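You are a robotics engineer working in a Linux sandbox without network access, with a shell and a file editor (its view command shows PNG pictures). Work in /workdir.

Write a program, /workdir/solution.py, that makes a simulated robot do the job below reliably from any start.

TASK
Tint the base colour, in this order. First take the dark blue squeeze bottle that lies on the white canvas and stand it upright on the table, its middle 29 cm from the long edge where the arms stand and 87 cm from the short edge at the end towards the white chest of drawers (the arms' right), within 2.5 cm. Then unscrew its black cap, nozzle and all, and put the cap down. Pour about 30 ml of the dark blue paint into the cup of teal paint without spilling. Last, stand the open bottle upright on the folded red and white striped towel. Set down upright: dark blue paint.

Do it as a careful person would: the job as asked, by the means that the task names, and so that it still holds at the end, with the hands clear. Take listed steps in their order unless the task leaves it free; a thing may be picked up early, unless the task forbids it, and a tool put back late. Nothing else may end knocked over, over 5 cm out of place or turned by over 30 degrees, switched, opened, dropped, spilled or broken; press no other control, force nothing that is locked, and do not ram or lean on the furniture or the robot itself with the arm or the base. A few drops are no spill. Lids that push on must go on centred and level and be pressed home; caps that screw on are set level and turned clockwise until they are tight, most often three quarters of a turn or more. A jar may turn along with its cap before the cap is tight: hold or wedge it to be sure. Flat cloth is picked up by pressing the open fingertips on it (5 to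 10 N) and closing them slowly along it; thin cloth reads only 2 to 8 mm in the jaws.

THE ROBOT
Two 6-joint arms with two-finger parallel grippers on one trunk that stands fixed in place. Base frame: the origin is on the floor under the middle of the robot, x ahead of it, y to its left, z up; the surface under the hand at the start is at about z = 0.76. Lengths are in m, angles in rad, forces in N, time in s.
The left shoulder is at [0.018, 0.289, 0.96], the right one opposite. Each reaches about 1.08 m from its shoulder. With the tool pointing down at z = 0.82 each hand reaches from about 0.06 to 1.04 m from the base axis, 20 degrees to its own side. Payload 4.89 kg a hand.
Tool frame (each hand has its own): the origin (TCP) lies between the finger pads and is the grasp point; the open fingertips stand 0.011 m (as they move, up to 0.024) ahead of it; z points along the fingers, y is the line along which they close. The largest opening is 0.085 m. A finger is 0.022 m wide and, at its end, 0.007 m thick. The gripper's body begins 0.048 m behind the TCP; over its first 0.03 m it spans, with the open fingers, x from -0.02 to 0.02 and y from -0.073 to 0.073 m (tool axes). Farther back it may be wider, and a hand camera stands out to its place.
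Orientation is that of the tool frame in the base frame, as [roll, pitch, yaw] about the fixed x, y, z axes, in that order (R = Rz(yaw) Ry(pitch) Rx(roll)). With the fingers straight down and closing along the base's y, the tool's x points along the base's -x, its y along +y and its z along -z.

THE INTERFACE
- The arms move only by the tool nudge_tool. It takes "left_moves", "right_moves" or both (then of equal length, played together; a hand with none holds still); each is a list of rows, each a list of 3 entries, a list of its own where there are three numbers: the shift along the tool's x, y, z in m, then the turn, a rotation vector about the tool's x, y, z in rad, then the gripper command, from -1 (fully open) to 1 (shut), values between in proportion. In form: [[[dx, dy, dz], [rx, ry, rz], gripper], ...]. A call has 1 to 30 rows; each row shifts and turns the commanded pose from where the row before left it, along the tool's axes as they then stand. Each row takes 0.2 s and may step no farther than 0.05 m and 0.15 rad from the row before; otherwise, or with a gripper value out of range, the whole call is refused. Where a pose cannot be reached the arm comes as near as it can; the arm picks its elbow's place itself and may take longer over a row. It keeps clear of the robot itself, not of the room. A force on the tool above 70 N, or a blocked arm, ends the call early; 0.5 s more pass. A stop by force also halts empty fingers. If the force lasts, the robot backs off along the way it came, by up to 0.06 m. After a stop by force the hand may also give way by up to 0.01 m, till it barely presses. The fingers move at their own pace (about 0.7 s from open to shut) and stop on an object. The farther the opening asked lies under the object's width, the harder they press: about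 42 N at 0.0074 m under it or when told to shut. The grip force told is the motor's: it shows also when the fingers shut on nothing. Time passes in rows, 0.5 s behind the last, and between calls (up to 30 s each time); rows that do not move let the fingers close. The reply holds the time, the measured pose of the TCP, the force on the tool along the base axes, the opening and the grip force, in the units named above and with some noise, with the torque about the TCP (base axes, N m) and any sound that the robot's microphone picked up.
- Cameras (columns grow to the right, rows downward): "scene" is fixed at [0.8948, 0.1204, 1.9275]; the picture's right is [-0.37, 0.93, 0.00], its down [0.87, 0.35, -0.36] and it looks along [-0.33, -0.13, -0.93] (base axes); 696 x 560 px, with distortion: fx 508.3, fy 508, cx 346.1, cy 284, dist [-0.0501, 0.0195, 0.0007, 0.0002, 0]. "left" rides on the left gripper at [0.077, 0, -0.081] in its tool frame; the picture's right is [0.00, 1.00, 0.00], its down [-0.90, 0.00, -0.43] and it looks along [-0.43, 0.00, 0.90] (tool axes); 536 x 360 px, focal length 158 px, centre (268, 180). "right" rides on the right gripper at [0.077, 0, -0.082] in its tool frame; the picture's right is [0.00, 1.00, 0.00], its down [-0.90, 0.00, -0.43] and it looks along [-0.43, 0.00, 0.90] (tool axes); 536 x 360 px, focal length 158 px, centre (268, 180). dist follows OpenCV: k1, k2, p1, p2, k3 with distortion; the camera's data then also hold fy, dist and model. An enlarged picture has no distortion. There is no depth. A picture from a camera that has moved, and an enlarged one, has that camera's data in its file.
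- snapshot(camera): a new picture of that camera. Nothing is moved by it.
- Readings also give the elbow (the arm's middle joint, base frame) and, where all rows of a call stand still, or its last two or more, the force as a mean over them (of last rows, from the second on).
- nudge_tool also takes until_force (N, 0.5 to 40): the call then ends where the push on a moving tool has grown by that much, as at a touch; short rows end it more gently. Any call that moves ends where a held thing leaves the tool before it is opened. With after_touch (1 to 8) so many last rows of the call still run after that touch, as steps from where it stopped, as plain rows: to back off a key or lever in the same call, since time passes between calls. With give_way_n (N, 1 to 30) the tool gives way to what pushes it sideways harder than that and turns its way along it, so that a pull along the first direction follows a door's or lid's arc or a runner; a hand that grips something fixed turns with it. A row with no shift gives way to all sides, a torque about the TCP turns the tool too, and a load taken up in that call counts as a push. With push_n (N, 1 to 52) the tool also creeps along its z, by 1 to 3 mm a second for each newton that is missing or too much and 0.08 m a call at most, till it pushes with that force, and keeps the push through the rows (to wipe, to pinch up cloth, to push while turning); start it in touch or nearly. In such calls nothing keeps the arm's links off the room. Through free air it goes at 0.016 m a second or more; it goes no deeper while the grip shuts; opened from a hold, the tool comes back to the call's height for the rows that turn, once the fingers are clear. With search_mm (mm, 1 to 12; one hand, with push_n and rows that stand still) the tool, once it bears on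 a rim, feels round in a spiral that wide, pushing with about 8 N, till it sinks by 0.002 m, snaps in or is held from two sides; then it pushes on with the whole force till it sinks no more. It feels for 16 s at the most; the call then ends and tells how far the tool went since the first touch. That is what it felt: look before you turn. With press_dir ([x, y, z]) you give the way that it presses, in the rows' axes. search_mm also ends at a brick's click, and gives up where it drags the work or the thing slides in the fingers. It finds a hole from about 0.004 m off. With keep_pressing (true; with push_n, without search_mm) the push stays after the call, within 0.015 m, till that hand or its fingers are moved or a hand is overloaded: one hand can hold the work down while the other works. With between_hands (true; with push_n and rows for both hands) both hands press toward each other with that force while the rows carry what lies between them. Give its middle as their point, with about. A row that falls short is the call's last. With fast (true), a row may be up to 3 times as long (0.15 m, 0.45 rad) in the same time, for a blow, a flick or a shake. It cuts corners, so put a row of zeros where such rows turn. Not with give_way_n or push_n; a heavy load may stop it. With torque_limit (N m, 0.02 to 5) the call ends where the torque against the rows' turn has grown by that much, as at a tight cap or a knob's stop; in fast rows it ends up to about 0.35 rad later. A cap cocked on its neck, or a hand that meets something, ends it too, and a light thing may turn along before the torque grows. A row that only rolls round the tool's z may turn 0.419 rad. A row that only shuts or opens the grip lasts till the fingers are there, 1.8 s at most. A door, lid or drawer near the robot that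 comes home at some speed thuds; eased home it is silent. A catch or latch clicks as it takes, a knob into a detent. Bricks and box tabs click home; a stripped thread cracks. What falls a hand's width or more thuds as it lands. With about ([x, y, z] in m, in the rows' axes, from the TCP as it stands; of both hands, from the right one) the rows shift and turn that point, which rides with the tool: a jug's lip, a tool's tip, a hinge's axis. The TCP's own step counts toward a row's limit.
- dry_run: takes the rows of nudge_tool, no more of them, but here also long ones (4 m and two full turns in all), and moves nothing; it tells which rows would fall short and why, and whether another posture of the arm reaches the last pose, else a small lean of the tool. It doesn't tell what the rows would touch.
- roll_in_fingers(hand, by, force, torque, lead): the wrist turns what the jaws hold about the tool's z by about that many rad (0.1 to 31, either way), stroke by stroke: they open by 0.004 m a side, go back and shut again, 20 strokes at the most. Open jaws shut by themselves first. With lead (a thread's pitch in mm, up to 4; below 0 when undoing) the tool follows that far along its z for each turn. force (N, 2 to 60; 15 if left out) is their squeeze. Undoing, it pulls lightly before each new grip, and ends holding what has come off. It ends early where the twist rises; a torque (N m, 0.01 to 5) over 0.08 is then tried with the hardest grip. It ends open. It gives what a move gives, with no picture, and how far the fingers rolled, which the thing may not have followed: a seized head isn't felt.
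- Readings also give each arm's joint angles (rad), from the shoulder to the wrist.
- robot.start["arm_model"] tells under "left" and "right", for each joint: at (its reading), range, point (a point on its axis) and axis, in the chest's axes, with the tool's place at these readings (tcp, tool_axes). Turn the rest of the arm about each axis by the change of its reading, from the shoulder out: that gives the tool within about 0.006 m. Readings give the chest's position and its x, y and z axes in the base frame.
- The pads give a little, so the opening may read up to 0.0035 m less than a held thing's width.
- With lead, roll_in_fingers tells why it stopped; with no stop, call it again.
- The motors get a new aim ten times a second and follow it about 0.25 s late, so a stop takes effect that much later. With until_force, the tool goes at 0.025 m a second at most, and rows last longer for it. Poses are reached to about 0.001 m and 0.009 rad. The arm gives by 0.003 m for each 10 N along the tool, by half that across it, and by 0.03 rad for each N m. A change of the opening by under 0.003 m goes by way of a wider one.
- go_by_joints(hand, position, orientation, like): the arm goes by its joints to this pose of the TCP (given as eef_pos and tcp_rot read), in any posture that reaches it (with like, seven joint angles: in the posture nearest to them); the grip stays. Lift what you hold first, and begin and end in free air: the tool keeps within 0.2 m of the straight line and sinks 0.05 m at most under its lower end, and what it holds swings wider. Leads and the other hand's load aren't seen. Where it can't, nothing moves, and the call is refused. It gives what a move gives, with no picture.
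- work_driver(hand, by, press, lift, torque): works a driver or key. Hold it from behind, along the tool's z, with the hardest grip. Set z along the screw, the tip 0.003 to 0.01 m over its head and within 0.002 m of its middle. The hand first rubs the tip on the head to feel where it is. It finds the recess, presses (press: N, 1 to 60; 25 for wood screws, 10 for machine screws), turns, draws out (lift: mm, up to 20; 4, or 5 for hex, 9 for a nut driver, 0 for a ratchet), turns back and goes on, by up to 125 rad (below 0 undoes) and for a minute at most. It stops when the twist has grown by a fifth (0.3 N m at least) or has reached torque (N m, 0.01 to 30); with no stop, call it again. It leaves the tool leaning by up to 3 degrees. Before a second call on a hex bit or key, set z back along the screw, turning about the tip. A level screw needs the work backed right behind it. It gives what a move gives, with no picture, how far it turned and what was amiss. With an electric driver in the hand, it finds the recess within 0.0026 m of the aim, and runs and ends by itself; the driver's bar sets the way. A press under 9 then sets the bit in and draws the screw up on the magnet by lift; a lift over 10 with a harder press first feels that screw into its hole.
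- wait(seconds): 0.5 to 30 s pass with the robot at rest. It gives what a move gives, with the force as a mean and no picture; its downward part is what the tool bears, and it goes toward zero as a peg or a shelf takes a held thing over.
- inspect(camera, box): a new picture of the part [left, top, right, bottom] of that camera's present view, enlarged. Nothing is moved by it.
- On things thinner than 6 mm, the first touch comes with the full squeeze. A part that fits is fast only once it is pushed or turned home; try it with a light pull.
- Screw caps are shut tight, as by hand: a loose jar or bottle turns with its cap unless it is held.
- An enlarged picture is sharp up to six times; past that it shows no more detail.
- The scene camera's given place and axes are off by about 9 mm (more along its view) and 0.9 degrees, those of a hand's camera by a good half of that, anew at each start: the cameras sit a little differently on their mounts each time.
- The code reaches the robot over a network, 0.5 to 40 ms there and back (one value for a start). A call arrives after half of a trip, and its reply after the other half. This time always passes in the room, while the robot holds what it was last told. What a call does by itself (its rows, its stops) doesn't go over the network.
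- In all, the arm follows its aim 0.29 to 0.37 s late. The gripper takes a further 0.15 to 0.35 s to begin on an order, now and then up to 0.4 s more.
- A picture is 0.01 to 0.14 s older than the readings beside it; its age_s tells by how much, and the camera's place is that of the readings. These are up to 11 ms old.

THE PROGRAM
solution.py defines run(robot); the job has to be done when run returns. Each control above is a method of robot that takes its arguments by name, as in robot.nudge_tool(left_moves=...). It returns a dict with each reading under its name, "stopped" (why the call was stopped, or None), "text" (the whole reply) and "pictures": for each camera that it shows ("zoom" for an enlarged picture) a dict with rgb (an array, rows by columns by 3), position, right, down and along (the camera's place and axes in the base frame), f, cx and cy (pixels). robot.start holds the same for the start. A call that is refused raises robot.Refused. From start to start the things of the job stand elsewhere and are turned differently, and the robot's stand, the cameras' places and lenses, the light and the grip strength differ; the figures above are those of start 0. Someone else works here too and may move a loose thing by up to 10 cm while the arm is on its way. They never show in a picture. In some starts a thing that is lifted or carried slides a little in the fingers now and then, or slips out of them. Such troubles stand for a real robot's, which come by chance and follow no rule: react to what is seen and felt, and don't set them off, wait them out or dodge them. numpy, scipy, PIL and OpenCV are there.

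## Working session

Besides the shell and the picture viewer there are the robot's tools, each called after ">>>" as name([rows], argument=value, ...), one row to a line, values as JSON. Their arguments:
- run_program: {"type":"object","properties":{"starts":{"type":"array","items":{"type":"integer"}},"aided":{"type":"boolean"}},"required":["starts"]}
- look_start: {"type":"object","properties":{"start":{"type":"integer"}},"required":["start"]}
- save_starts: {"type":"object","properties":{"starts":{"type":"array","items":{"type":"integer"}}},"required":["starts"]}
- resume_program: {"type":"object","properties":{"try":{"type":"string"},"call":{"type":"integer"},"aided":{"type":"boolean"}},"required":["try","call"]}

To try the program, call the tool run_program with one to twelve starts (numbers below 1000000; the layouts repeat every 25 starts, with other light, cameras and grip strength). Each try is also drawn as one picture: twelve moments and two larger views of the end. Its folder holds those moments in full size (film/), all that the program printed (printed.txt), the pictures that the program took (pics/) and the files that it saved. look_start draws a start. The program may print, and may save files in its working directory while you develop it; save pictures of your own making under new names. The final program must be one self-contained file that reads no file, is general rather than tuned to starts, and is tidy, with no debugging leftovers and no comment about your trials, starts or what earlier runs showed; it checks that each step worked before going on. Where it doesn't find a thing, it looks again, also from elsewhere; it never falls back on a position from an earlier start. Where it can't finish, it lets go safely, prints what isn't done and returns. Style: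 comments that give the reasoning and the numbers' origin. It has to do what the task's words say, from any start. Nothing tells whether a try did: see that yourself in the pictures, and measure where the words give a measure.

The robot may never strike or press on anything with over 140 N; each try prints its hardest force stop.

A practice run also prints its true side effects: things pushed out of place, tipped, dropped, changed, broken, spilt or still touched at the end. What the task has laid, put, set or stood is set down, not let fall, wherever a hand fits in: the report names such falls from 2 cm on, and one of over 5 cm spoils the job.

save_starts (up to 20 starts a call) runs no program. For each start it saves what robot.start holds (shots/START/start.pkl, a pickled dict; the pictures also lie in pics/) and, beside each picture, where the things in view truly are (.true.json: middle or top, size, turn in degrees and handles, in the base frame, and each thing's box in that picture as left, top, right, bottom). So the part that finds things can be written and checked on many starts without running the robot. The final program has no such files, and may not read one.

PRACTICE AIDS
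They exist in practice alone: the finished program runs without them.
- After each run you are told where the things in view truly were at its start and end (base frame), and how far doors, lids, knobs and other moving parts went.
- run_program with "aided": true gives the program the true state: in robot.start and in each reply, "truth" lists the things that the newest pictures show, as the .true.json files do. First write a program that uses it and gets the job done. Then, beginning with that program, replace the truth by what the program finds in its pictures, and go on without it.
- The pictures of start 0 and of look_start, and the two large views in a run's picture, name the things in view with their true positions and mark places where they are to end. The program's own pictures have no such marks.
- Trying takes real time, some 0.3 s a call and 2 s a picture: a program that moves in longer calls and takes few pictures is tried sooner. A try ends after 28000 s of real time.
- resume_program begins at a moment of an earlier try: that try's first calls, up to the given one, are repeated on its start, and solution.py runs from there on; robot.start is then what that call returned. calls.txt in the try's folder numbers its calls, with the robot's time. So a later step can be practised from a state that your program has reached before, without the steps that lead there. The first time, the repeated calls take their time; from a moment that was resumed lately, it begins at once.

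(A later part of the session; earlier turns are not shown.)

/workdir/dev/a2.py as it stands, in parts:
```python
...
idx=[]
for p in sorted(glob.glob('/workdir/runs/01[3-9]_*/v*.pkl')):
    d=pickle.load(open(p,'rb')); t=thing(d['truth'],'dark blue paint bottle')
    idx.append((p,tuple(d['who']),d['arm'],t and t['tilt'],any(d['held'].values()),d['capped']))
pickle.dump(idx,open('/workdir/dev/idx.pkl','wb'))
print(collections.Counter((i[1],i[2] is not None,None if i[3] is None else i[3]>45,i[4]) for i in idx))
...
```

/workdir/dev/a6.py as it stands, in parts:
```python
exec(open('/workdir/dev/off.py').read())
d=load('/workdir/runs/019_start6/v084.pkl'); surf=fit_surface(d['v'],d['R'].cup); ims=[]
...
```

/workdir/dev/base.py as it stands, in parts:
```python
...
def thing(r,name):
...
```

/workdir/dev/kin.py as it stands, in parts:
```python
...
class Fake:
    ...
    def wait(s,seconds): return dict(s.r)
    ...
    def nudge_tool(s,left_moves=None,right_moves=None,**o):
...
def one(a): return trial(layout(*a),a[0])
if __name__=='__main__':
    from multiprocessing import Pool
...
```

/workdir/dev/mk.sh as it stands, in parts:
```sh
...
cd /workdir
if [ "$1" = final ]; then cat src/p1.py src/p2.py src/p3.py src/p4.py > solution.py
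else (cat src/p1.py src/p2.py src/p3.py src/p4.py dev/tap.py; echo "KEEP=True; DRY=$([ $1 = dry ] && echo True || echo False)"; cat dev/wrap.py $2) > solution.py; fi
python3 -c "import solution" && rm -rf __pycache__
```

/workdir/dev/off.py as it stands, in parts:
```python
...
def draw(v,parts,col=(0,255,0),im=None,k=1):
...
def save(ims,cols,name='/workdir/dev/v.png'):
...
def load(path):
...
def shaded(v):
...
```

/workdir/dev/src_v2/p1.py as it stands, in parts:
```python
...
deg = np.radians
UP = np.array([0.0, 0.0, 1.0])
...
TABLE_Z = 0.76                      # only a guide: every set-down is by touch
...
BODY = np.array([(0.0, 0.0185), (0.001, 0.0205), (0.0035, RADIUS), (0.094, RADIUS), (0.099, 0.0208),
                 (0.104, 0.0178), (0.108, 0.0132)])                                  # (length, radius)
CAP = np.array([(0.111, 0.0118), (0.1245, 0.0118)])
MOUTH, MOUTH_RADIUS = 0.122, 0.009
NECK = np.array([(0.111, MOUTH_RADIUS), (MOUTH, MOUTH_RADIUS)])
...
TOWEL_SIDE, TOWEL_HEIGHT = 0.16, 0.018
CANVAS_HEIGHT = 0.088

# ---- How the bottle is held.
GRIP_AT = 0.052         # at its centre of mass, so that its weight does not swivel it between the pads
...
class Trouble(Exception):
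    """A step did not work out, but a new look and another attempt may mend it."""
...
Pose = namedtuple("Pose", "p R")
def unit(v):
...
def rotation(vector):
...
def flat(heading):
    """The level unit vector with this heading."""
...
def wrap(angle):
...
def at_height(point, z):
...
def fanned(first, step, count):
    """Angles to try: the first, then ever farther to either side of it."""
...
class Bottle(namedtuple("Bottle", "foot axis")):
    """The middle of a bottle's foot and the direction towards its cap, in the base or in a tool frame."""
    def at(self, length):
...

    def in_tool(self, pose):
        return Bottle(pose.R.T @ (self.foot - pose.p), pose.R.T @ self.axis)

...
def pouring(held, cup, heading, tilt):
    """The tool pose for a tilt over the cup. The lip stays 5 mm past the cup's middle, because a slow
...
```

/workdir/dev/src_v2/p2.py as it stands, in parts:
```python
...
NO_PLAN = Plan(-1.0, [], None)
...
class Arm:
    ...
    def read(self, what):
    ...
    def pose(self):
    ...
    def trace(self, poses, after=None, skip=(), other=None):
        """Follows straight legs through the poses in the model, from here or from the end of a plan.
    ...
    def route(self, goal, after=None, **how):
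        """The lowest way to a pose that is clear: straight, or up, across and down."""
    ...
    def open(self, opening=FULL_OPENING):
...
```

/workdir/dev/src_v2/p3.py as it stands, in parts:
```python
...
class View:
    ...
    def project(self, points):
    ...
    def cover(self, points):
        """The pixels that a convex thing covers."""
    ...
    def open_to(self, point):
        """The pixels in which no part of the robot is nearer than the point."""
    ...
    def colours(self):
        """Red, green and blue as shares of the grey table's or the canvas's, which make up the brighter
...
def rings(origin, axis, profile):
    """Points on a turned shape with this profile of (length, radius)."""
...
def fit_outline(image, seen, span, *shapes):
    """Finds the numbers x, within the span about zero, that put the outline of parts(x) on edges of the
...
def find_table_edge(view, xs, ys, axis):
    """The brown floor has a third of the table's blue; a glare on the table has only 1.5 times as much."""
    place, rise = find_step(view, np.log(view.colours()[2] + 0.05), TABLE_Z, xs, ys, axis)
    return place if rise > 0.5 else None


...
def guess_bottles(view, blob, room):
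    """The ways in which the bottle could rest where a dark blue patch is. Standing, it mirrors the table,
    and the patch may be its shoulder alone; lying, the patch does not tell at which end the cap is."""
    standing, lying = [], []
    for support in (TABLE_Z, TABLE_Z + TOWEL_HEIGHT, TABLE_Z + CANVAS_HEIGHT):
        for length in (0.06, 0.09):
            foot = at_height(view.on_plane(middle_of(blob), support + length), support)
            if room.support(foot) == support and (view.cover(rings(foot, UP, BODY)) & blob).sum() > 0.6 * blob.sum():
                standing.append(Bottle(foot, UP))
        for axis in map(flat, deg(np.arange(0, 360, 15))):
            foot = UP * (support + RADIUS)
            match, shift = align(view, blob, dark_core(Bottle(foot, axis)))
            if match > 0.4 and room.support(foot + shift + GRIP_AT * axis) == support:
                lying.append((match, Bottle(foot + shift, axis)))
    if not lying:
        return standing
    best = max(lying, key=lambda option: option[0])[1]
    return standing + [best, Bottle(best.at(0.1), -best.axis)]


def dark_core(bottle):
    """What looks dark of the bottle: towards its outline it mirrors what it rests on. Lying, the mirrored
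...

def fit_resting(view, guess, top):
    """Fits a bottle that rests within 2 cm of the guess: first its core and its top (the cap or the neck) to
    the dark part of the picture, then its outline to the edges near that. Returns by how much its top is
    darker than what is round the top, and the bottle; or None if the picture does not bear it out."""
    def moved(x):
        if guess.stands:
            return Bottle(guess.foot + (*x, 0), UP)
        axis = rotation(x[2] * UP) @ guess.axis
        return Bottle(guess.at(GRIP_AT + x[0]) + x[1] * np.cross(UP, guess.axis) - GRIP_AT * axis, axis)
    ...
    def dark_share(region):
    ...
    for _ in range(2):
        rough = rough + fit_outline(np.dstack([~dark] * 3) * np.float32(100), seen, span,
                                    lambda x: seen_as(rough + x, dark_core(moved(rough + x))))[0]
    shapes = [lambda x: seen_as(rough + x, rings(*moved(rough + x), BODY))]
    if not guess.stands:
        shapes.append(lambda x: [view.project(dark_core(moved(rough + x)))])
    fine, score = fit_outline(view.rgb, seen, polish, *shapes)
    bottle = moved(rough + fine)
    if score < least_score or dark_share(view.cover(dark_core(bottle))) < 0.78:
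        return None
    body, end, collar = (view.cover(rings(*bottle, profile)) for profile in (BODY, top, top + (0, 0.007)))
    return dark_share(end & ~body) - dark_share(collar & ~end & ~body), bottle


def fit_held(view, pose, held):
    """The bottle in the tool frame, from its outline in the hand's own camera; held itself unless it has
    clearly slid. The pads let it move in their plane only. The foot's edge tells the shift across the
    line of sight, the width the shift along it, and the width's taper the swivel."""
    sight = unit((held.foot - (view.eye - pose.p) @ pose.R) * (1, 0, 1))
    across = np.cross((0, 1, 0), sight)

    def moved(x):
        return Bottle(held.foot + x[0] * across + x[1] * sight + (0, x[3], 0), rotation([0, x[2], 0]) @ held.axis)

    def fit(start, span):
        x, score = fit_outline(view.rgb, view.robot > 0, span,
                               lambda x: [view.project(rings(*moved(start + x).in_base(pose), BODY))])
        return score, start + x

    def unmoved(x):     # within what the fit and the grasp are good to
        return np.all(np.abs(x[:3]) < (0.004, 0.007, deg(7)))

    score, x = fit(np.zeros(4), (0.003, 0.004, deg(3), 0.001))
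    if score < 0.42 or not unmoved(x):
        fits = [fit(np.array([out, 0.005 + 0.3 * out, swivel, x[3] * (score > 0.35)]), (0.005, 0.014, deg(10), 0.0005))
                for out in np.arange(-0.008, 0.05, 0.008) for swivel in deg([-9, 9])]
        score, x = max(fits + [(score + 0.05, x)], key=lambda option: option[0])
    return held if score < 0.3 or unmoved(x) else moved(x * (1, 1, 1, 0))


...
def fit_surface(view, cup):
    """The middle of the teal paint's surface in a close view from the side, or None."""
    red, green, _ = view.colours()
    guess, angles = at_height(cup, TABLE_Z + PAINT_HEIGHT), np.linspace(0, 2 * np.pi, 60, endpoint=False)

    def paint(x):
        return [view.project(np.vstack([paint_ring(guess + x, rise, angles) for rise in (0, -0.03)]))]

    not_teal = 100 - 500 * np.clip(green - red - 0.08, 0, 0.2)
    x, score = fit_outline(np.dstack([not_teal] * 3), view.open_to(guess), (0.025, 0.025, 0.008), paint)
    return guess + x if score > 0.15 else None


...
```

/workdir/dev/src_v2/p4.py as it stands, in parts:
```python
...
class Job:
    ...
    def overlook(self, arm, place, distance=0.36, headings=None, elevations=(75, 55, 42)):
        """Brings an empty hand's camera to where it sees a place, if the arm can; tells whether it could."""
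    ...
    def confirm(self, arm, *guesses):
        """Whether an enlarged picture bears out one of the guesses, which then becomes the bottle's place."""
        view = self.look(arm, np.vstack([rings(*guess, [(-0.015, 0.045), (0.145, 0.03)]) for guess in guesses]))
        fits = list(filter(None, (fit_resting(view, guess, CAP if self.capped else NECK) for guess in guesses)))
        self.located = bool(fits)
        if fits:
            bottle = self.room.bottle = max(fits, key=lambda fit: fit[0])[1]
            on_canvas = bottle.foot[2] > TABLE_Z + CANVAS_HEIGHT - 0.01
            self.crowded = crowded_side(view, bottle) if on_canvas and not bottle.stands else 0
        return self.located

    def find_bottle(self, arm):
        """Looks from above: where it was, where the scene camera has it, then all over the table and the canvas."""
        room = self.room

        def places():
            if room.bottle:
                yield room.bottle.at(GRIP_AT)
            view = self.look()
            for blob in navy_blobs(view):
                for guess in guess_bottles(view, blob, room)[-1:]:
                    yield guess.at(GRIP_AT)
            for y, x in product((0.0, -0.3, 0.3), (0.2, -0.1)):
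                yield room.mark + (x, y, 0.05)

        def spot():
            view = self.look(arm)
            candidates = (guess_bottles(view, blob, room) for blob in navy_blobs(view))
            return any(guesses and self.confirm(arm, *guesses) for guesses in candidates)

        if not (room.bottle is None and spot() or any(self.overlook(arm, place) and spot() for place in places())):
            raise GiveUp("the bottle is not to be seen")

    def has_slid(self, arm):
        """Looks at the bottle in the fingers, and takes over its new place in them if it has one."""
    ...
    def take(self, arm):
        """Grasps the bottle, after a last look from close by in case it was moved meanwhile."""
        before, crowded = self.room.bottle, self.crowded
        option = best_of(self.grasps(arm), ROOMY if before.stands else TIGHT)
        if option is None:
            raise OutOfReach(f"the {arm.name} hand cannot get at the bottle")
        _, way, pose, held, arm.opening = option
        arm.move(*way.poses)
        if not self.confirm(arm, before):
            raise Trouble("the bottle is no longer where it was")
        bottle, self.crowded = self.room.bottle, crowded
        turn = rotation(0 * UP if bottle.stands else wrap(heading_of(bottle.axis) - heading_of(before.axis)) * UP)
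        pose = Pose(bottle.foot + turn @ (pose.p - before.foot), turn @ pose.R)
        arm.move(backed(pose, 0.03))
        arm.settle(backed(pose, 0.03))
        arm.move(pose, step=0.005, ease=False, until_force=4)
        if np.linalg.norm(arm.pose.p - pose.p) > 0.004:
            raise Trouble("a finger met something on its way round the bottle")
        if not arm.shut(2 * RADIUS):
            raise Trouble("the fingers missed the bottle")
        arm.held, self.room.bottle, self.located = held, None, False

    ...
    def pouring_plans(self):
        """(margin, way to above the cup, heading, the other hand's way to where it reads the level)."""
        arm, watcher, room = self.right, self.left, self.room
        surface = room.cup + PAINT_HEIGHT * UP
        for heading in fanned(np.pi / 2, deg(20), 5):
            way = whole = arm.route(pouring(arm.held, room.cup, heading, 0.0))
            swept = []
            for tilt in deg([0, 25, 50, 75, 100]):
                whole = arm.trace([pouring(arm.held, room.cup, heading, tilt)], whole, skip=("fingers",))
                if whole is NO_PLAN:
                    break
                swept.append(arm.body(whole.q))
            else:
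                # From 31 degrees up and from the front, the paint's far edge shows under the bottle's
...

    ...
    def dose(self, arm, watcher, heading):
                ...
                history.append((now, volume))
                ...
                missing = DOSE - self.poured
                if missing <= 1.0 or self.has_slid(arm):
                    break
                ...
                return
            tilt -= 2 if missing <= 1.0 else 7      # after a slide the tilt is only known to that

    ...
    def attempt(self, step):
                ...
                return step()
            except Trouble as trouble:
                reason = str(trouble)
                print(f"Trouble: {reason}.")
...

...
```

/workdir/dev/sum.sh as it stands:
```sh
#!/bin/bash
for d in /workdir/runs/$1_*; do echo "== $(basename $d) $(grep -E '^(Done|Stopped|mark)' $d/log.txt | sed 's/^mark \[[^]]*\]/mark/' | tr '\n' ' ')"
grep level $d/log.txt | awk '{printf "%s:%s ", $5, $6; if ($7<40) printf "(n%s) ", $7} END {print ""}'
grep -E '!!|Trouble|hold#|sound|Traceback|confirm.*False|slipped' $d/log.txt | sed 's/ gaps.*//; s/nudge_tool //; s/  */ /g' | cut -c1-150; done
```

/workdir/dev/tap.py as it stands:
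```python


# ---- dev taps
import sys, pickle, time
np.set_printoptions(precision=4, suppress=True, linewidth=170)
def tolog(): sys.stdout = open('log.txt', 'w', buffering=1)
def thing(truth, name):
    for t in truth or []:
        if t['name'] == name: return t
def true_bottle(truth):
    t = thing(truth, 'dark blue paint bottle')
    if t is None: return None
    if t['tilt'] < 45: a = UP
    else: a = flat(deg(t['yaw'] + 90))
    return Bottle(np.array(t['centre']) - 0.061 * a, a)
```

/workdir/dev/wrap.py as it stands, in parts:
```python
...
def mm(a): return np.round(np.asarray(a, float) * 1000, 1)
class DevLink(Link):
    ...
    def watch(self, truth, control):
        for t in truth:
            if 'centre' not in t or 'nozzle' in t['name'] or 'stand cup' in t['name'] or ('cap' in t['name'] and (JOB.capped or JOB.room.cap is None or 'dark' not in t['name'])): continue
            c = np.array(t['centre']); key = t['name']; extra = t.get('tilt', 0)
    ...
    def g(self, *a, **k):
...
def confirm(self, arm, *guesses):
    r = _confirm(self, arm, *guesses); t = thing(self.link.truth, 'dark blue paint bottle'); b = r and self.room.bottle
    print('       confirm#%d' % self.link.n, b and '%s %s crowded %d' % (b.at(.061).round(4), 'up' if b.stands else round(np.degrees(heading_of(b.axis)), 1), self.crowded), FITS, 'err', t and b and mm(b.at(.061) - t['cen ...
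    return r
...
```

```bash
cd /workdir; cat > dev/a1.py <<'EOF'
exec(open('/workdir/dev/off.py').read())
ims=[]
for a in sys.argv[2:]:
    s,n=a.split(':'); d=load(f'/workdir/runs/{sys.argv[1]}_start{s}/v{int(n):03d}.pkl'); v=d['v']; b=true_bottle(d['truth']); im=shaded(v)
    if b: im=draw(v,[rings(*b,BODY),rings(*b,CAP)],im=im)
    cv2.putText(im,a+' '+' '.join(d['who']),(4,14),0,.45,(255,0,0)); ims.append(im); print(a,v.eye,v.f)
save(ims,3 if len(ims)>4 else 2)
EOF
python3 dev/a1.py 022 15:21 16:21 22:21 16:57 18:34 16:61; sed -n '25,32p' runs/022_start18/calls.txt
```

```text
15:21 [ 0.676  -0.0434  1.1077] 450.4
16:21 [0.6255 0.0093 1.1115] 455.0
22:21 [ 0.6791 -0.091   1.1137] 458.6
16:57 [0.6734 0.0099 1.1634] 519.5
18:34 [ 0.8358 -0.173   1.0676] 360.3
16:61 [ 0.7888 -0.0636  0.9938] 323.1
25 27.7 s inspect
26 28.9 s nudge_tool
27 29.7 s nudge_tool
28 31.6 s nudge_tool
29 33.8 s nudge_tool
30 36.3 s nudge_tool
31 37.8 s nudge_tool
32 39.7 s nudge_tool
```

View /workdir/dev/v.png

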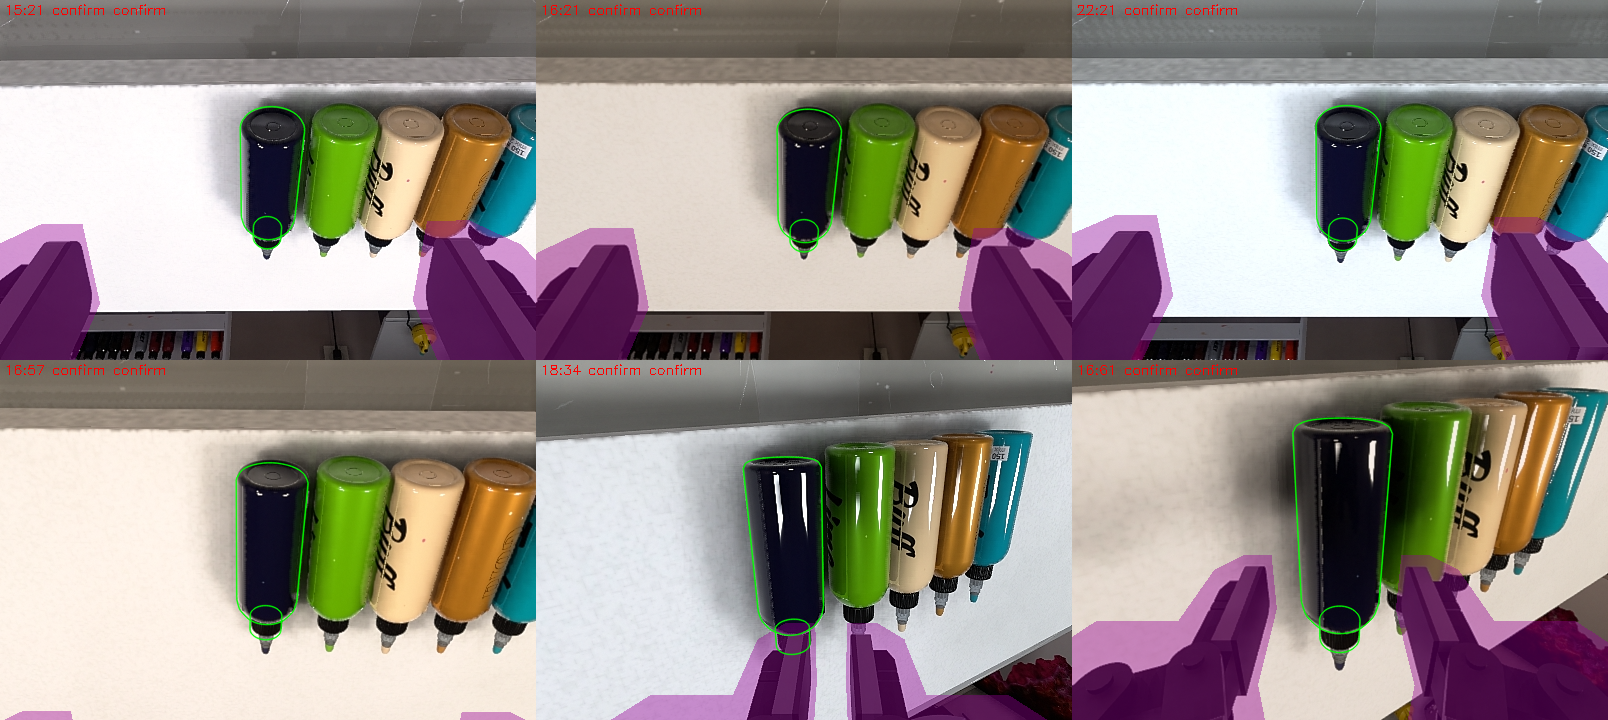

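```bash
cd /workdir; sed -i "s#runs/01\[3-9\]_\*#runs/0[12][2-9]_*#" dev/a2.py; sed -i '/^for p,who/,$d; /^print(coll/d' dev/a2.py; python3 dev/a2.py; cat > dev/a7.py <<'EOF'
exec(open('/workdir/dev/off.py').read())
src=open('/workdir/src/p3.py').read(); a=src.index('def fit_resting'); b=src.index('    if score < least_score')
exec(src[a:b]+'''    body=view.cover(rings(*bottle,BODY)); grey=np.minimum(red+green+blue,3.3)
    def contrast(profile,gap,width):
        inner=view.cover(rings(*bottle,profile))&~body&seen; outer=view.cover(rings(*bottle,profile+(0,gap+width)))&~view.cover(rings(*bottle,profile+(0,gap)))&~body&~view.cover(rings(*bottle,CAP))&seen
        return (1-np.mean(grey[inner])/np.mean(grey[outer])) if inner.sum()>8 and outer.sum()>8 else 0
    end, collar = (view.cover(rings(*bottle, profile)) for profile in (top, top + (0, 0.007)))
    return bottle,score,dark_share(view.cover(dark_core(bottle))),dark_share(end & ~body) - dark_share(collar & ~end & ~body),contrast(np.array([(0.13,0.0045),(0.149,0.003)]),0.002,0.005),contrast(np.array([(0.115,0.009),(0.149,0.003)]),0.003,0.005)
''')
from multiprocessing import Pool
idx=pickle.load(open('/workdir/dev/idx.pkl','rb'))
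P=[p for p,who,arm,tilt,held,capped in idx if 'confirm' in who[-1] and tilt is not None and tilt>45 and not held and capped]
def one(a):
    i,p=a; d=load(p); v=d['v']; b=true_bottle(d['truth']); g=np.random.default_rng(i); G=Bottle(b.foot+g.uniform(-.008,.008)*b.axis+g.uniform(-.004,.004)*np.cross(UP,b.axis),b.axis); out=[]
    for G in (G,Bottle(G.at(.1),-G.axis)):
        r=fit_resting(v,G,CAP); out+=[np.linalg.norm(r[0].at(.06)-b.at(.06))*1000,*r[1:]]
    return p[14:-4],np.degrees(np.arcsin(unit(v.eye-b.at(.05))[2])),np.array(out)
if __name__=='__main__':
    R=Pool().map(one,list(enumerate(P))); A=np.array([r[2] for r in R]); np.set_printoptions(precision=2); print(len(A))
    print(np.percentile(A,[0,3,10,50,90,97,100],axis=0))
    for name,f in dict(cap=lambda a:a[3],noz=lambda a:a[4],both=lambda a:a[5],mix=lambda a:a[5]+2*a[1],mix2=lambda a:a[4]+2*a[1]).items():
        m=np.array([f(r[2][:6])-f(r[2][6:]) for r in R]); k=np.argsort(m)[:5]; print(name,[(R[i][0],round(R[i][1]),round(float(m[i]),2)) for i in k])
    for r in R:
        if r[2][0]>5 or r[2][1]<.22 or r[2][2]<.8: print(r[0],round(r[1]),r[2][:6])
EOF
OMP_NUM_THREADS=1 python3 dev/a7.py
```

```text
116
[[ 0.06  0.18  0.77  0.   -0.15  0.    2.24  0.16  0.75 -0.05 -0.2  -0.17]
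 [ 0.23  0.23  0.83  0.1   0.    0.19  5.29  0.17  0.8  -0.04 -0.18 -0.15]
 [ 0.38  0.25  0.85  0.22  0.27  0.55  8.01  0.18  0.83 -0.02 -0.06 -0.13]
 [ 1.29  0.29  0.89  0.62  0.61  0.69 16.05  0.22  0.88  0.    0.    0.04]
 [ 2.61  0.32  0.93  0.71  0.76  0.78 20.    0.28  0.91  0.1   0.04  0.12]
 [ 3.15  0.34  0.94  0.75  0.77  0.82 21.77  0.29  0.93  0.41  0.06  0.31]
 [10.13  0.39  0.97  0.8   0.78  0.87 23.36  0.32  0.94  0.68  0.62  0.65]]
cap [('022_start18/v049', 56, -0.38), ('022_start18/v053', 82, -0.33), ('022_start16/v021', 45, -0.13), ('022_start21/v036', 61, -0.04), ('022_start18/v034', 61, 0.0)]
noz [('022_start18/v049', 56, -0.61), ('022_start18/v053', 82, -0.28), ('022_start15/v055', 88, -0.16), ('022_start15/v051', 75, -0.05), ('022_start21/v036', 61, -0.04)]
both [('022_start18/v049', 56, -0.54), ('022_start18/v053', 82, -0.33), ('022_start21/v036', 61, -0.25), ('022_start15/v051', 75, -0.05), ('022_start18/v034', 61, 0.01)]
mix [('022_start18/v049', 56, -0.73), ('022_start18/v053', 82, -0.59), ('022_start21/v036', 61, -0.06), ('022_start18/v034', 61, 0.16), ('022_start23/v035', 60, 0.18)]
mix2 [('022_start18/v049', 56, -0.8), ('022_start18/v053', 82, -0.54), ('022_start15/v055', 88, 0.08), ('018_start10/v039', 88, 0.11), ('022_start18/v034', 61, 0.12)]
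022_start15/v021 45 [0.87 0.32 0.77 0.41 0.58 0.58]
022_start16/v050 47 [2.71 0.2  0.93 0.63 0.32 0.48]
022_start18/v049 56 [10.13  0.22  0.85  0.08  0.01  0.11]
022_start18/v053 82 [3.27 0.18 0.82 0.35 0.05 0.28]
022_start22/v021 46 [2.47 0.33 0.77 0.47 0.61 0.61]
```

```bash
cd /workdir; python3 - <<'EOF'
s=open('src/p3.py').read()
a=s.index("def fit_resting("); b=s.index("def fit_held(")
s=s[:a]+'''def fit_resting(view, guess, capped):
    """Fits a bottle that rests within 2 cm of the guess: first its core and its cap or neck to the dark part
    of the picture, then its outline to the edges near that. Returns the evidence for it and the bottle, or
    None if the picture does not bear it out."""
    def moved(x):
        if guess.stands:
            return Bottle(guess.foot + (*x, 0), UP)
        axis = rotation(x[2] * UP) @ guess.axis
        return Bottle(guess.at(GRIP_AT + x[0]) + x[1] * np.cross(UP, guess.axis) - GRIP_AT * axis, axis)

    def seen_as(x, body):
        return [view.project(part) for part in (body, rings(*moved(x), CAP if capped else NECK))]

    # A standing bottle mirrors more of the table (up to 0.3 of its brightness; shadows keep over 0.4).
    # A right fit scores about 0.55 on its edges when standing and 0.3 when lying, a wrong one half of that.
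    darker_than, least_score = (0.33, 0.36) if guess.stands else (0.18, 0.18)
    span, polish = ((0.015, 0.015), (0.003, 0.003)) if guess.stands else ((0.02, 0.013, 0.2), (0.01, 0.002, 0.03))
    red, green, blue = view.colours()
    dark = (np.maximum(red, green) < darker_than) & (blue > 0.8 * np.maximum(red, green))
    seen = view.open_to(guess.at(GRIP_AT))
    rough = np.zeros(len(span))
    for _ in range(2):
        rough = rough + fit_outline(np.dstack([~dark] * 3) * np.float32(100), seen, span,
                                    lambda x: seen_as(rough + x, dark_core(moved(rough + x))))[0]
    shapes = [lambda x: seen_as(rough + x, rings(*moved(rough + x), BODY))]
    if not guess.stands:
        shapes.append(lambda x: [view.project(dark_core(moved(rough + x)))])
    fine, score = fit_outline(view.rgb, seen, polish, *shapes)
    bottle = moved(rough + fine)
    core = view.cover(dark_core(bottle)) & seen
    if score < least_score or dark[core].sum() < 0.72 * core.sum():
        return None
    # The body looks much the same either way round; the cap and the nozzle are darker than what is beside them.
    brightness, beyond = np.minimum(red + green + blue, 3.3), seen & ~view.cover(rings(*bottle, BODY))
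    top, near, far = (view.cover(rings(*bottle, NOZZLE + (0, wider))) & beyond for wider in (0.0, 0.003, 0.008))
    beside = far & ~near
    contrast = 1 - brightness[top].mean() / (brightness[beside].mean() + 0.01) if top.any() and beside.any() else 0.0
    return 2 * score + contrast, bottle


'''+s[b:]
open('src/p3.py','w').write(s)
s=open('src/p1.py').read()
s=s.replace("MOUTH, MOUTH_RADIUS =","NOZZLE = np.array([(0.115, 0.009), (0.149, 0.003)])                                  # a cone inside cap and nozzle\nMOUTH, MOUTH_RADIUS =")
s=s.replace("""    def in_tool(self, pose):""","""    def reversed(self):
        \"\"\"The bottle with its body in the same place and its cap at the other end.\"\"\"
        return Bottle(self.at(0.1), -self.axis)

    def in_tool(self, pose):""")
open('src/p1.py','w').write(s)
s=open('src/p3.py').read()
s=s.replace("[best, Bottle(best.at(0.1), -best.axis)]","[best, best.reversed()]")
open('src/p3.py','w').write(s)
s=open('src/p4.py').read()
s=s.replace("fit_resting(view, guess, CAP if self.capped else NECK)","fit_resting(view, guess, self.capped)")
s=s.replace("""        if not self.confirm(arm, before):
            raise Trouble("the bottle is no longer where it was")
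        bottle, self.crowded = self.room.bottle, crowded
""","""        if not self.confirm(arm, *([before] if before.stands else [before, before.reversed()])):
            raise Trouble("the bottle is no longer where it was")
        bottle, self.crowded = self.room.bottle, crowded
        if bottle.axis @ before.axis < 0:
            raise Trouble("the bottle lies the other way round")
""")
s=s.replace("if not (room.bottle is None and spot() or any(self.overlook(arm, place) and spot() for place in places())):",
"if not any(self.overlook(arm, place) and spot() for place in places()):")
open('src/p4.py','w').write(s)
EOF
grep -n "in_tool" src/*.py; cat > solution.py <<'EOF'
import numpy as np
from scipy.spatial.transform import Rotation
def run(robot):
    def show(r):
        t = [t for t in r['truth'] if t['name'] == 'dark blue paint bottle'][0]
        R = Rotation.from_euler('xyz', r['right_tcp_rot']).as_matrix()
        print(r['t'], r['right_eef_pos'][2], r['right_finger_gap'], r['right_grasp_force'], t['centre'], (R.T @ (np.array(t['centre']) - r['right_eef_pos']) * 1000).round(1).tolist(), r['stopped'])
        return R
    robot.inspect(camera='right', box=[0, 0, 536, 360])
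    R = show(robot.wait(seconds=0.5))
    for k in range(12):
        show(robot.nudge_tool(right_moves=[[(R.T @ [0, -0.002, 0.003]).tolist(), [0, 0, 0], 1]]))
EOF
```

```text
src/p1.py:143:    def in_tool(self, pose):
src/p2.py:282:        in_tool = (points - self.pose.p) @ self.pose.R
src/p2.py:283:        return self.first_view.remounted(self.mount).project(in_tool @ self.first_pose.R.T + self.first_pose.p)
```

>>> resume_program(try="runs/022_start18", call=29, aided=true)

```text
start 18: the program ran to its end; ended at 46 s after 14 calls; force stops 0; side effects: none; picture: runs/023_start18/film.png
truly, at the start (base frame, m): dark blue paint bottle middle [0.926, -0.091, 0.87], turned -92.0 degrees; table middle top [0.755, 0.0, 0.76], turned -90.0 degrees; paint cup middle [0.61, -0.258, 0.816], turned -62.0 degrees; folded tea towel middle [0.532, 0.244, 0.768], turned -146.0 degrees; teal paint bottle middle [0.924, 0.092, 0.87], turned -91.0 degrees; gold paint bottle middle [0.923, 0.047, 0.87], turned -91.0 degrees; cream paint bottle middle [0.924, 0.003, 0.87], turned -91.0 degrees
truly, at the end (base frame, m): dark blue paint bottle middle [0.927, -0.087, 0.87], turned -91.0 degrees; table middle top [0.755, 0.0, 0.76], turned -90.0 degrees; paint cup middle [0.61, -0.258, 0.816], turned -62.0 degrees; folded tea towel middle [0.532, 0.244, 0.768], turned -146.0 degrees; dark blue paint bottle cap middle [0.984, -0.088, 0.87], turned -91.0 degrees; green paint bottle middle [0.923, -0.041, 0.87], turned -91.0 degrees; dark blue paint bottle nozzle middle [1.002, -0.089, 0.87], turned to 0.0 degrees (shut 0.0, open 180.0); green paint bottle cap middle [0.98, -0.042, 0.87], turned -91.0 degrees; green paint bottle nozzle middle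 [0.998, -0.043, 0.87], turned to 0.0 degrees (shut 0.0, open 180.0); cream paint bottle middle [0.924, 0.003, 0.87], turned -91.0 degrees; cream paint bottle cap middle [0.981, 0.002, 0.87], turned -91.0 degrees; cream paint bottle nozzle middle [0.999, 0.002, 0.87], turned to 0.0 degrees (shut 0.0, open 180.0); canvas middle [1.0, 0.0, 0.83], turned -90.0 degrees; gold paint bottle middle [0.923, 0.047, 0.87], turned -91.0 degrees; gold paint bottle cap middle [0.98, 0.046, 0.87], turned -91.0 degrees; gold paint bottle nozzle middle [0.998, 0.046, 0.87], turned to 0.0 degrees (shut 0.0, open 180.0)
truly, parts that move: dark blue paint bottle nozzle turns from 0 (shut) to 180 (open) degrees: 0 at the start, 0 to 0 on the way, 0 at the end; green paint bottle nozzle turns from 0 (shut) to 180 (open) degrees: 0 at the start, 0 to 0 on the way, 0 at the end; cream paint bottle nozzle turns from 0 (shut) to 180 (open) degrees: 0 at the start, 0 to 0 on the way, 0 at the end; gold paint bottle nozzle turns from 0 (shut) to 180 (open) degrees: -0 at the start, -0 to -0 on the way, 0 at the end
34.8 0.8832 0.0431 52.7 [0.926, -0.09, 0.87] [-9.9, 0.2, 15.4] None
35.7 0.8856 0.0431 52.1 [0.926, -0.092, 0.872] [-9.7, -0.1, 15.7] None
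36.6 0.8886 0.0431 52.3 [0.925, -0.094, 0.876] [-9.3, 0.7, 15.0] None
37.5 0.8923 0.0431 52.2 [0.926, -0.097, 0.879] [-9.7, -0.4, 15.2] None
38.4 0.8953 0.0431 51.9 [0.926, -0.099, 0.882] [-9.8, -0.5, 15.1] None
39.2 0.898 0.0431 52.4 [0.926, -0.1, 0.885] [-9.8, 0.5, 15.3] None
40.1 0.9007 0.0431 52.2 [0.926, -0.102, 0.887] [-9.9, -0.4, 15.6] None
41.0 0.9039 0.0431 52.7 [0.926, -0.104, 0.891] [-8.8, 0.5, 15.2] None
42.0 0.9073 0.0326 0.1 [0.927, -0.094, 0.87] [-9.1, -1.2, 42.5] None
42.9 0.9085 0.0 37.4 [0.927, -0.087, 0.87] [-9.9, 3.6, 46.7] stopped in row 1 (right hand): the held thing left the tool; the commanded pose is now the measured one
43.8 0.9117 0.0 37.1 [0.927, -0.087, 0.87] [-9.6, 4.0, 50.6] None
44.7 0.9149 0.0 37.8 [0.927, -0.087, 0.87] [-9.2, 4.1, 54.4] None
45.6 0.918 0.0 37.3 [0.927, -0.087, 0.87] [-10.0, 4.4, 58.2] None
```

```bash
cd /workdir; grep -n "def reversed" src/p1.py; grep -n "the other way round" src/p4.py; python3 - <<'EOF'
import re
s=open('src/p1.py').read()
s=s.replace("""    def in_tool(self, pose):
        return Bottle(pose.R.T @ (self.foot - pose.p), pose.R.T @ self.axis)

""","")
s=s.replace("CANVAS_HEIGHT = 0.088\n","CANVAS_HEIGHT = 0.088\nEDGE_INSET = 0.005      # seen from above, the table's bright top ends this far inside its edges\n")
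open('src/p1.py','w').write(s)
s=open('src/p3.py').read()
s=s.replace("    return place if rise > 0.5 else None","    return place - EDGE_INSET if rise > 0.5 else None")
s=s.replace('''    """The middle of the teal paint's surface in a close view from the side, or None."""
    red, green, _ = view.colours()''','''    """The middle of the paint's surface in a close view of the cup from the side, or None."""
    red, green, blue = view.colours()''')
s=s.replace("""    not_teal = 100 - 500 * np.clip(green - red - 0.08, 0, 0.2)
    x, score = fit_outline(np.dstack([not_teal] * 3),""","""    grey = 100 - 500 * np.clip(np.maximum(green, blue) - red - 0.08, 0, 0.2)
    x, score = fit_outline(np.dstack([grey] * 3),""")
open('src/p3.py','w').write(s)
s=open('src/p4.py').read()
s=s.replace("""            if room.bottle:
                yield room.bottle.at(GRIP_AT)
""","""            yield room.bottle.at(GRIP_AT) if room.bottle else at_height(arm.pose.p, TABLE_Z + CANVAS_HEIGHT)
""")
s=s.replace('''"""Looks from above: where it was, where the scene camera has it, then all over the table and the canvas."""''',
'''"""Looks from above: where it was (or else under the hand), where the scene camera has it, and then
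        all over the table and the canvas."""''')
s=s.replace("""        for heading in fanned(np.pi / 2, deg(20), 5):
            way = whole = arm.route(pouring(arm.held, room.cup, heading, 0.0))
""","""        # The bottle rises before it goes across, in case the cup is moved into its way.
        above = max(pouring(arm.held, room.cup, 0.0, 0.0).p[2], arm.pose.p[2])
        rise = arm.trace([Pose(at_height(arm.pose.p, above), arm.pose.R)])
        for heading in fanned(np.pi / 2, deg(20), 5):
            way = whole = arm.route(pouring(arm.held, room.cup, heading, 0.0), None if rise is NO_PLAN else rise)
""")
s=s.replace("if missing <= 1.0 or self.has_slid(arm):","if missing <= 0 or self.has_slid(arm):").replace("tilt -= 2 if missing <= 1.0 else 7 ","tilt -= 2 if missing <= 0 else 7   ")
s=s.replace("""            except Trouble as trouble:
                reason""","""            except (Trouble, ValueError, cv2.error) as trouble:     # the latter two: a picture that defeats a fit
                reason""")
open('src/p4.py','w').write(s)
s=open('dev/wrap.py').read()
s=s.replace("""            if 'centre' not in t or 'nozzle'""","""            if t['name'] == 'dark blue paint bottle cap' and 'centre' in t and not JOB.capped and JOB.left.holds and not JOB.left.held:
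                c = JOB.left.pose.R.T @ (np.array(t['centre']) - JOB.left.pose.p); self.seen.setdefault('CAP', c)
                if np.linalg.norm(c - self.seen['CAP']) > 0.003: print('   !! #%d CAP in hand' % self.n, mm(self.seen['CAP']), mm(c)); self.seen['CAP'] = c
            if 'centre' not in t or 'nozzle'""")
s=s.replace("t and not b and (t['centre'], t['yaw'] + 90, t['tilt']))","(t['centre'], t['yaw'] + 90, t['tilt']) if t and (not b or np.linalg.norm(b.at(.061) - t['centre']) > .007) else '', '' if b else 'FAILED', 'OFF' if t and b and np.linalg.norm(b.at(.061) - t['centre']) > .007 else '')")
open('dev/wrap.py','w').write(s)
EOF
sed -i 's/confirm\.\*False/FAILED|OFF|FAKE/' dev/sum.sh
cat > dev/a8.py <<'EOF'
exec(open('/workdir/dev/off.py').read())
idx=pickle.load(open('/workdir/dev/idx.pkl','rb')); E=[]; last={}
for p,who,*_ in idx:
    if '022_' in p and who[-1]=='dose':
        d=load(p); s=fit_surface(d['v'],d['R'].cup); E.append(np.r_[(s-thing(d['truth'],'paint cup')['centre'])[:2],s[2]-.76]*1000)
    if '022_' in p and who[-1]=='edge': last[p[:-9]]=p
print(np.array(E).round(1).T)
for p in last.values():
    d=load(p); s=fit_surface(d['v'],d['R'].cup); print(None if s is None else ((s-d['R'].cup)*1000).round(1),end=' ')
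EOF
python3 dev/a8.py
cat > dev/x2.py <<'EOF'

# fake "moved things": the belief is shifted while the arm is on its way
_take = Job.take; _plans = Job.pouring_plans; _sp = Job.standing_plans; DONE = set()
def rnd(job):
    g = np.random.default_rng(int(abs(job.link.robot.start['right_force'][0] * 1000 + job.room.cup[1] * 1e4)) + len(DONE)); return g.uniform(0.04, 0.1) * flat(g.uniform(0, 7))
def take(self, arm):
    key = 'take%d' % self.room.bottle.stands
    if key not in DONE:
        DONE.add(key); d = rnd(self)
        if self.room.bottle.stands: d = -abs(d[1]) * np.array([0, 1., 0]) + d * (1, 0, 0) * 0.5
        else: d = -np.abs(d) * (0.3, 1, 0)
        print('FAKE', key, d); self.room.bottle = Bottle(self.room.bottle.foot + d, self.room.bottle.axis)
    return _take(self, arm)
def plans(self):
    if 'cup' not in DONE: DONE.add('cup'); d = rnd(self); print('FAKE cup', d); self.room.cup = self.room.cup + d
    return _plans(self)
_sd = Job.set_down
def sd(self, arm, *a):
    if self.poured and 'towel' not in DONE: DONE.add('towel'); d = rnd(self); print('FAKE towel', d); self.room.towel = self.room.towel + d
    return _sd(self, arm, *a)
Job.take = take; Job.pouring_plans = plans; Job.set_down = sd
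EOF
dev/mk.sh dry dev/x2.py; (OMP_NUM_THREADS=1 python3 dev/kin.py 60 0.3 0.1) 2>&1 | cut -c1-420
```

```text
139:    def reversed(self):
216:            raise Trouble("the bottle lies the other way round")
[[ -0.9  -1.9   2.3  -0.6  -1.1  -1.7   0.3  -2.1   0.8   0.2  -0.9   1.8]
 [  5.8   5.   -0.1   2.8   6.2   6.8 -18.6   2.6   0.7   5.1   6.1   3.9]
 [ 89.6  87.9  87.8  90.7  89.1  89.3  80.   90.7  89.8  89.6  90.2  89.6]]
[ 3.7  7.3 86.8] [ 1.1 -2.8 90.8] [-3.1 -3.5 90.4] [ 1.  10.4 91.3] [ 0.7 -7.9 89.4] [ 0.9 -6.4 91.1] [ 3.5  5.5 86.4] [ 1.2 -9.2 91.1] [ 0.4 -8.5 89.9] [ 0.7 -7.3 91.4] [ 0.3  1.2 95.5] [-1.1 -8.7 90.6] bad 0 of 60 stopped 0 sim [134. 208.] cpu [2.5 8.1] [((90, 0), 40), ((90, -44), 12), ((90, -22), 4), ((70, 22), 1), ((30, 44), 1), ((110, -22), 1), ((30, 66), 1)]
```

```bash
cd /workdir; ls; ls dev runs | head -150; wc -l src/*.py; cat dev/mk.sh
```

```text
dev
pics
runs
shots
solution.py
src
start0
dev:
M.pkl
R.pkl
a1.py
a2.py
a3.py
a4.py
a5.py
a6.py
a7.py
a8.py
base.py
c1.py
e1.py
e2.py
e3.py
e4.py
e5.py
e6.py
e7.py
fh.py
g1.py
g2.py
g3.py
g4.py
g5.py
idx.pkl
k1.py
k2.py
k3.py
kin.py
list.py
m0.png
m18.png
m9.png
mk.sh
mont.py
off.py
src_v1
src_v2
sum.sh
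t1.py
t2.py
t3.py
t4.py
t5.py
t6.py
t7.py
tap.py
v.png
wrap.py
x1.py
x2.py

runs:
004_start0
005_start0
006_start0
007_start0
008_start0
009_start0
010_start0
011_start0
012_start1
013_start10
013_start11
013_start12
013_start13
013_start2
013_start3
013_start4
013_start5
013_start6
013_start7
013_start8
013_start9
014_start2
014_start3
014_start6
015_start6
016_start6
018_start0
018_start1
018_start10
018_start11
018_start12
018_start13
018_start4
018_start5
018_start6
018_start7
018_start8
018_start9
019_start0
019_start6
020_start6
021_start6
022_start0
022_start14
022_start15
022_start16
022_start17
022_start18
022_start19
022_start20
022_start21
022_start22
022_start23
022_start24
023_start18
  209 src/p1.py
  347 src/p2.py
  417 src/p3.py
  601 src/p4.py
 1574 total
#!/bin/bash
# mk.sh dry|wet|final
cd /workdir
if [ "$1" = final ]; then cat src/p1.py src/p2.py src/p3.py src/p4.py > solution.py
else (cat src/p1.py src/p2.py src/p3.py src/p4.py dev/tap.py; echo "KEEP=True; DRY=$([ $1 = dry ] && echo True || echo False)"; cat dev/wrap.py $2) > solution.py; fi
python3 -c "import solution" && rm -rf __pycache__
```

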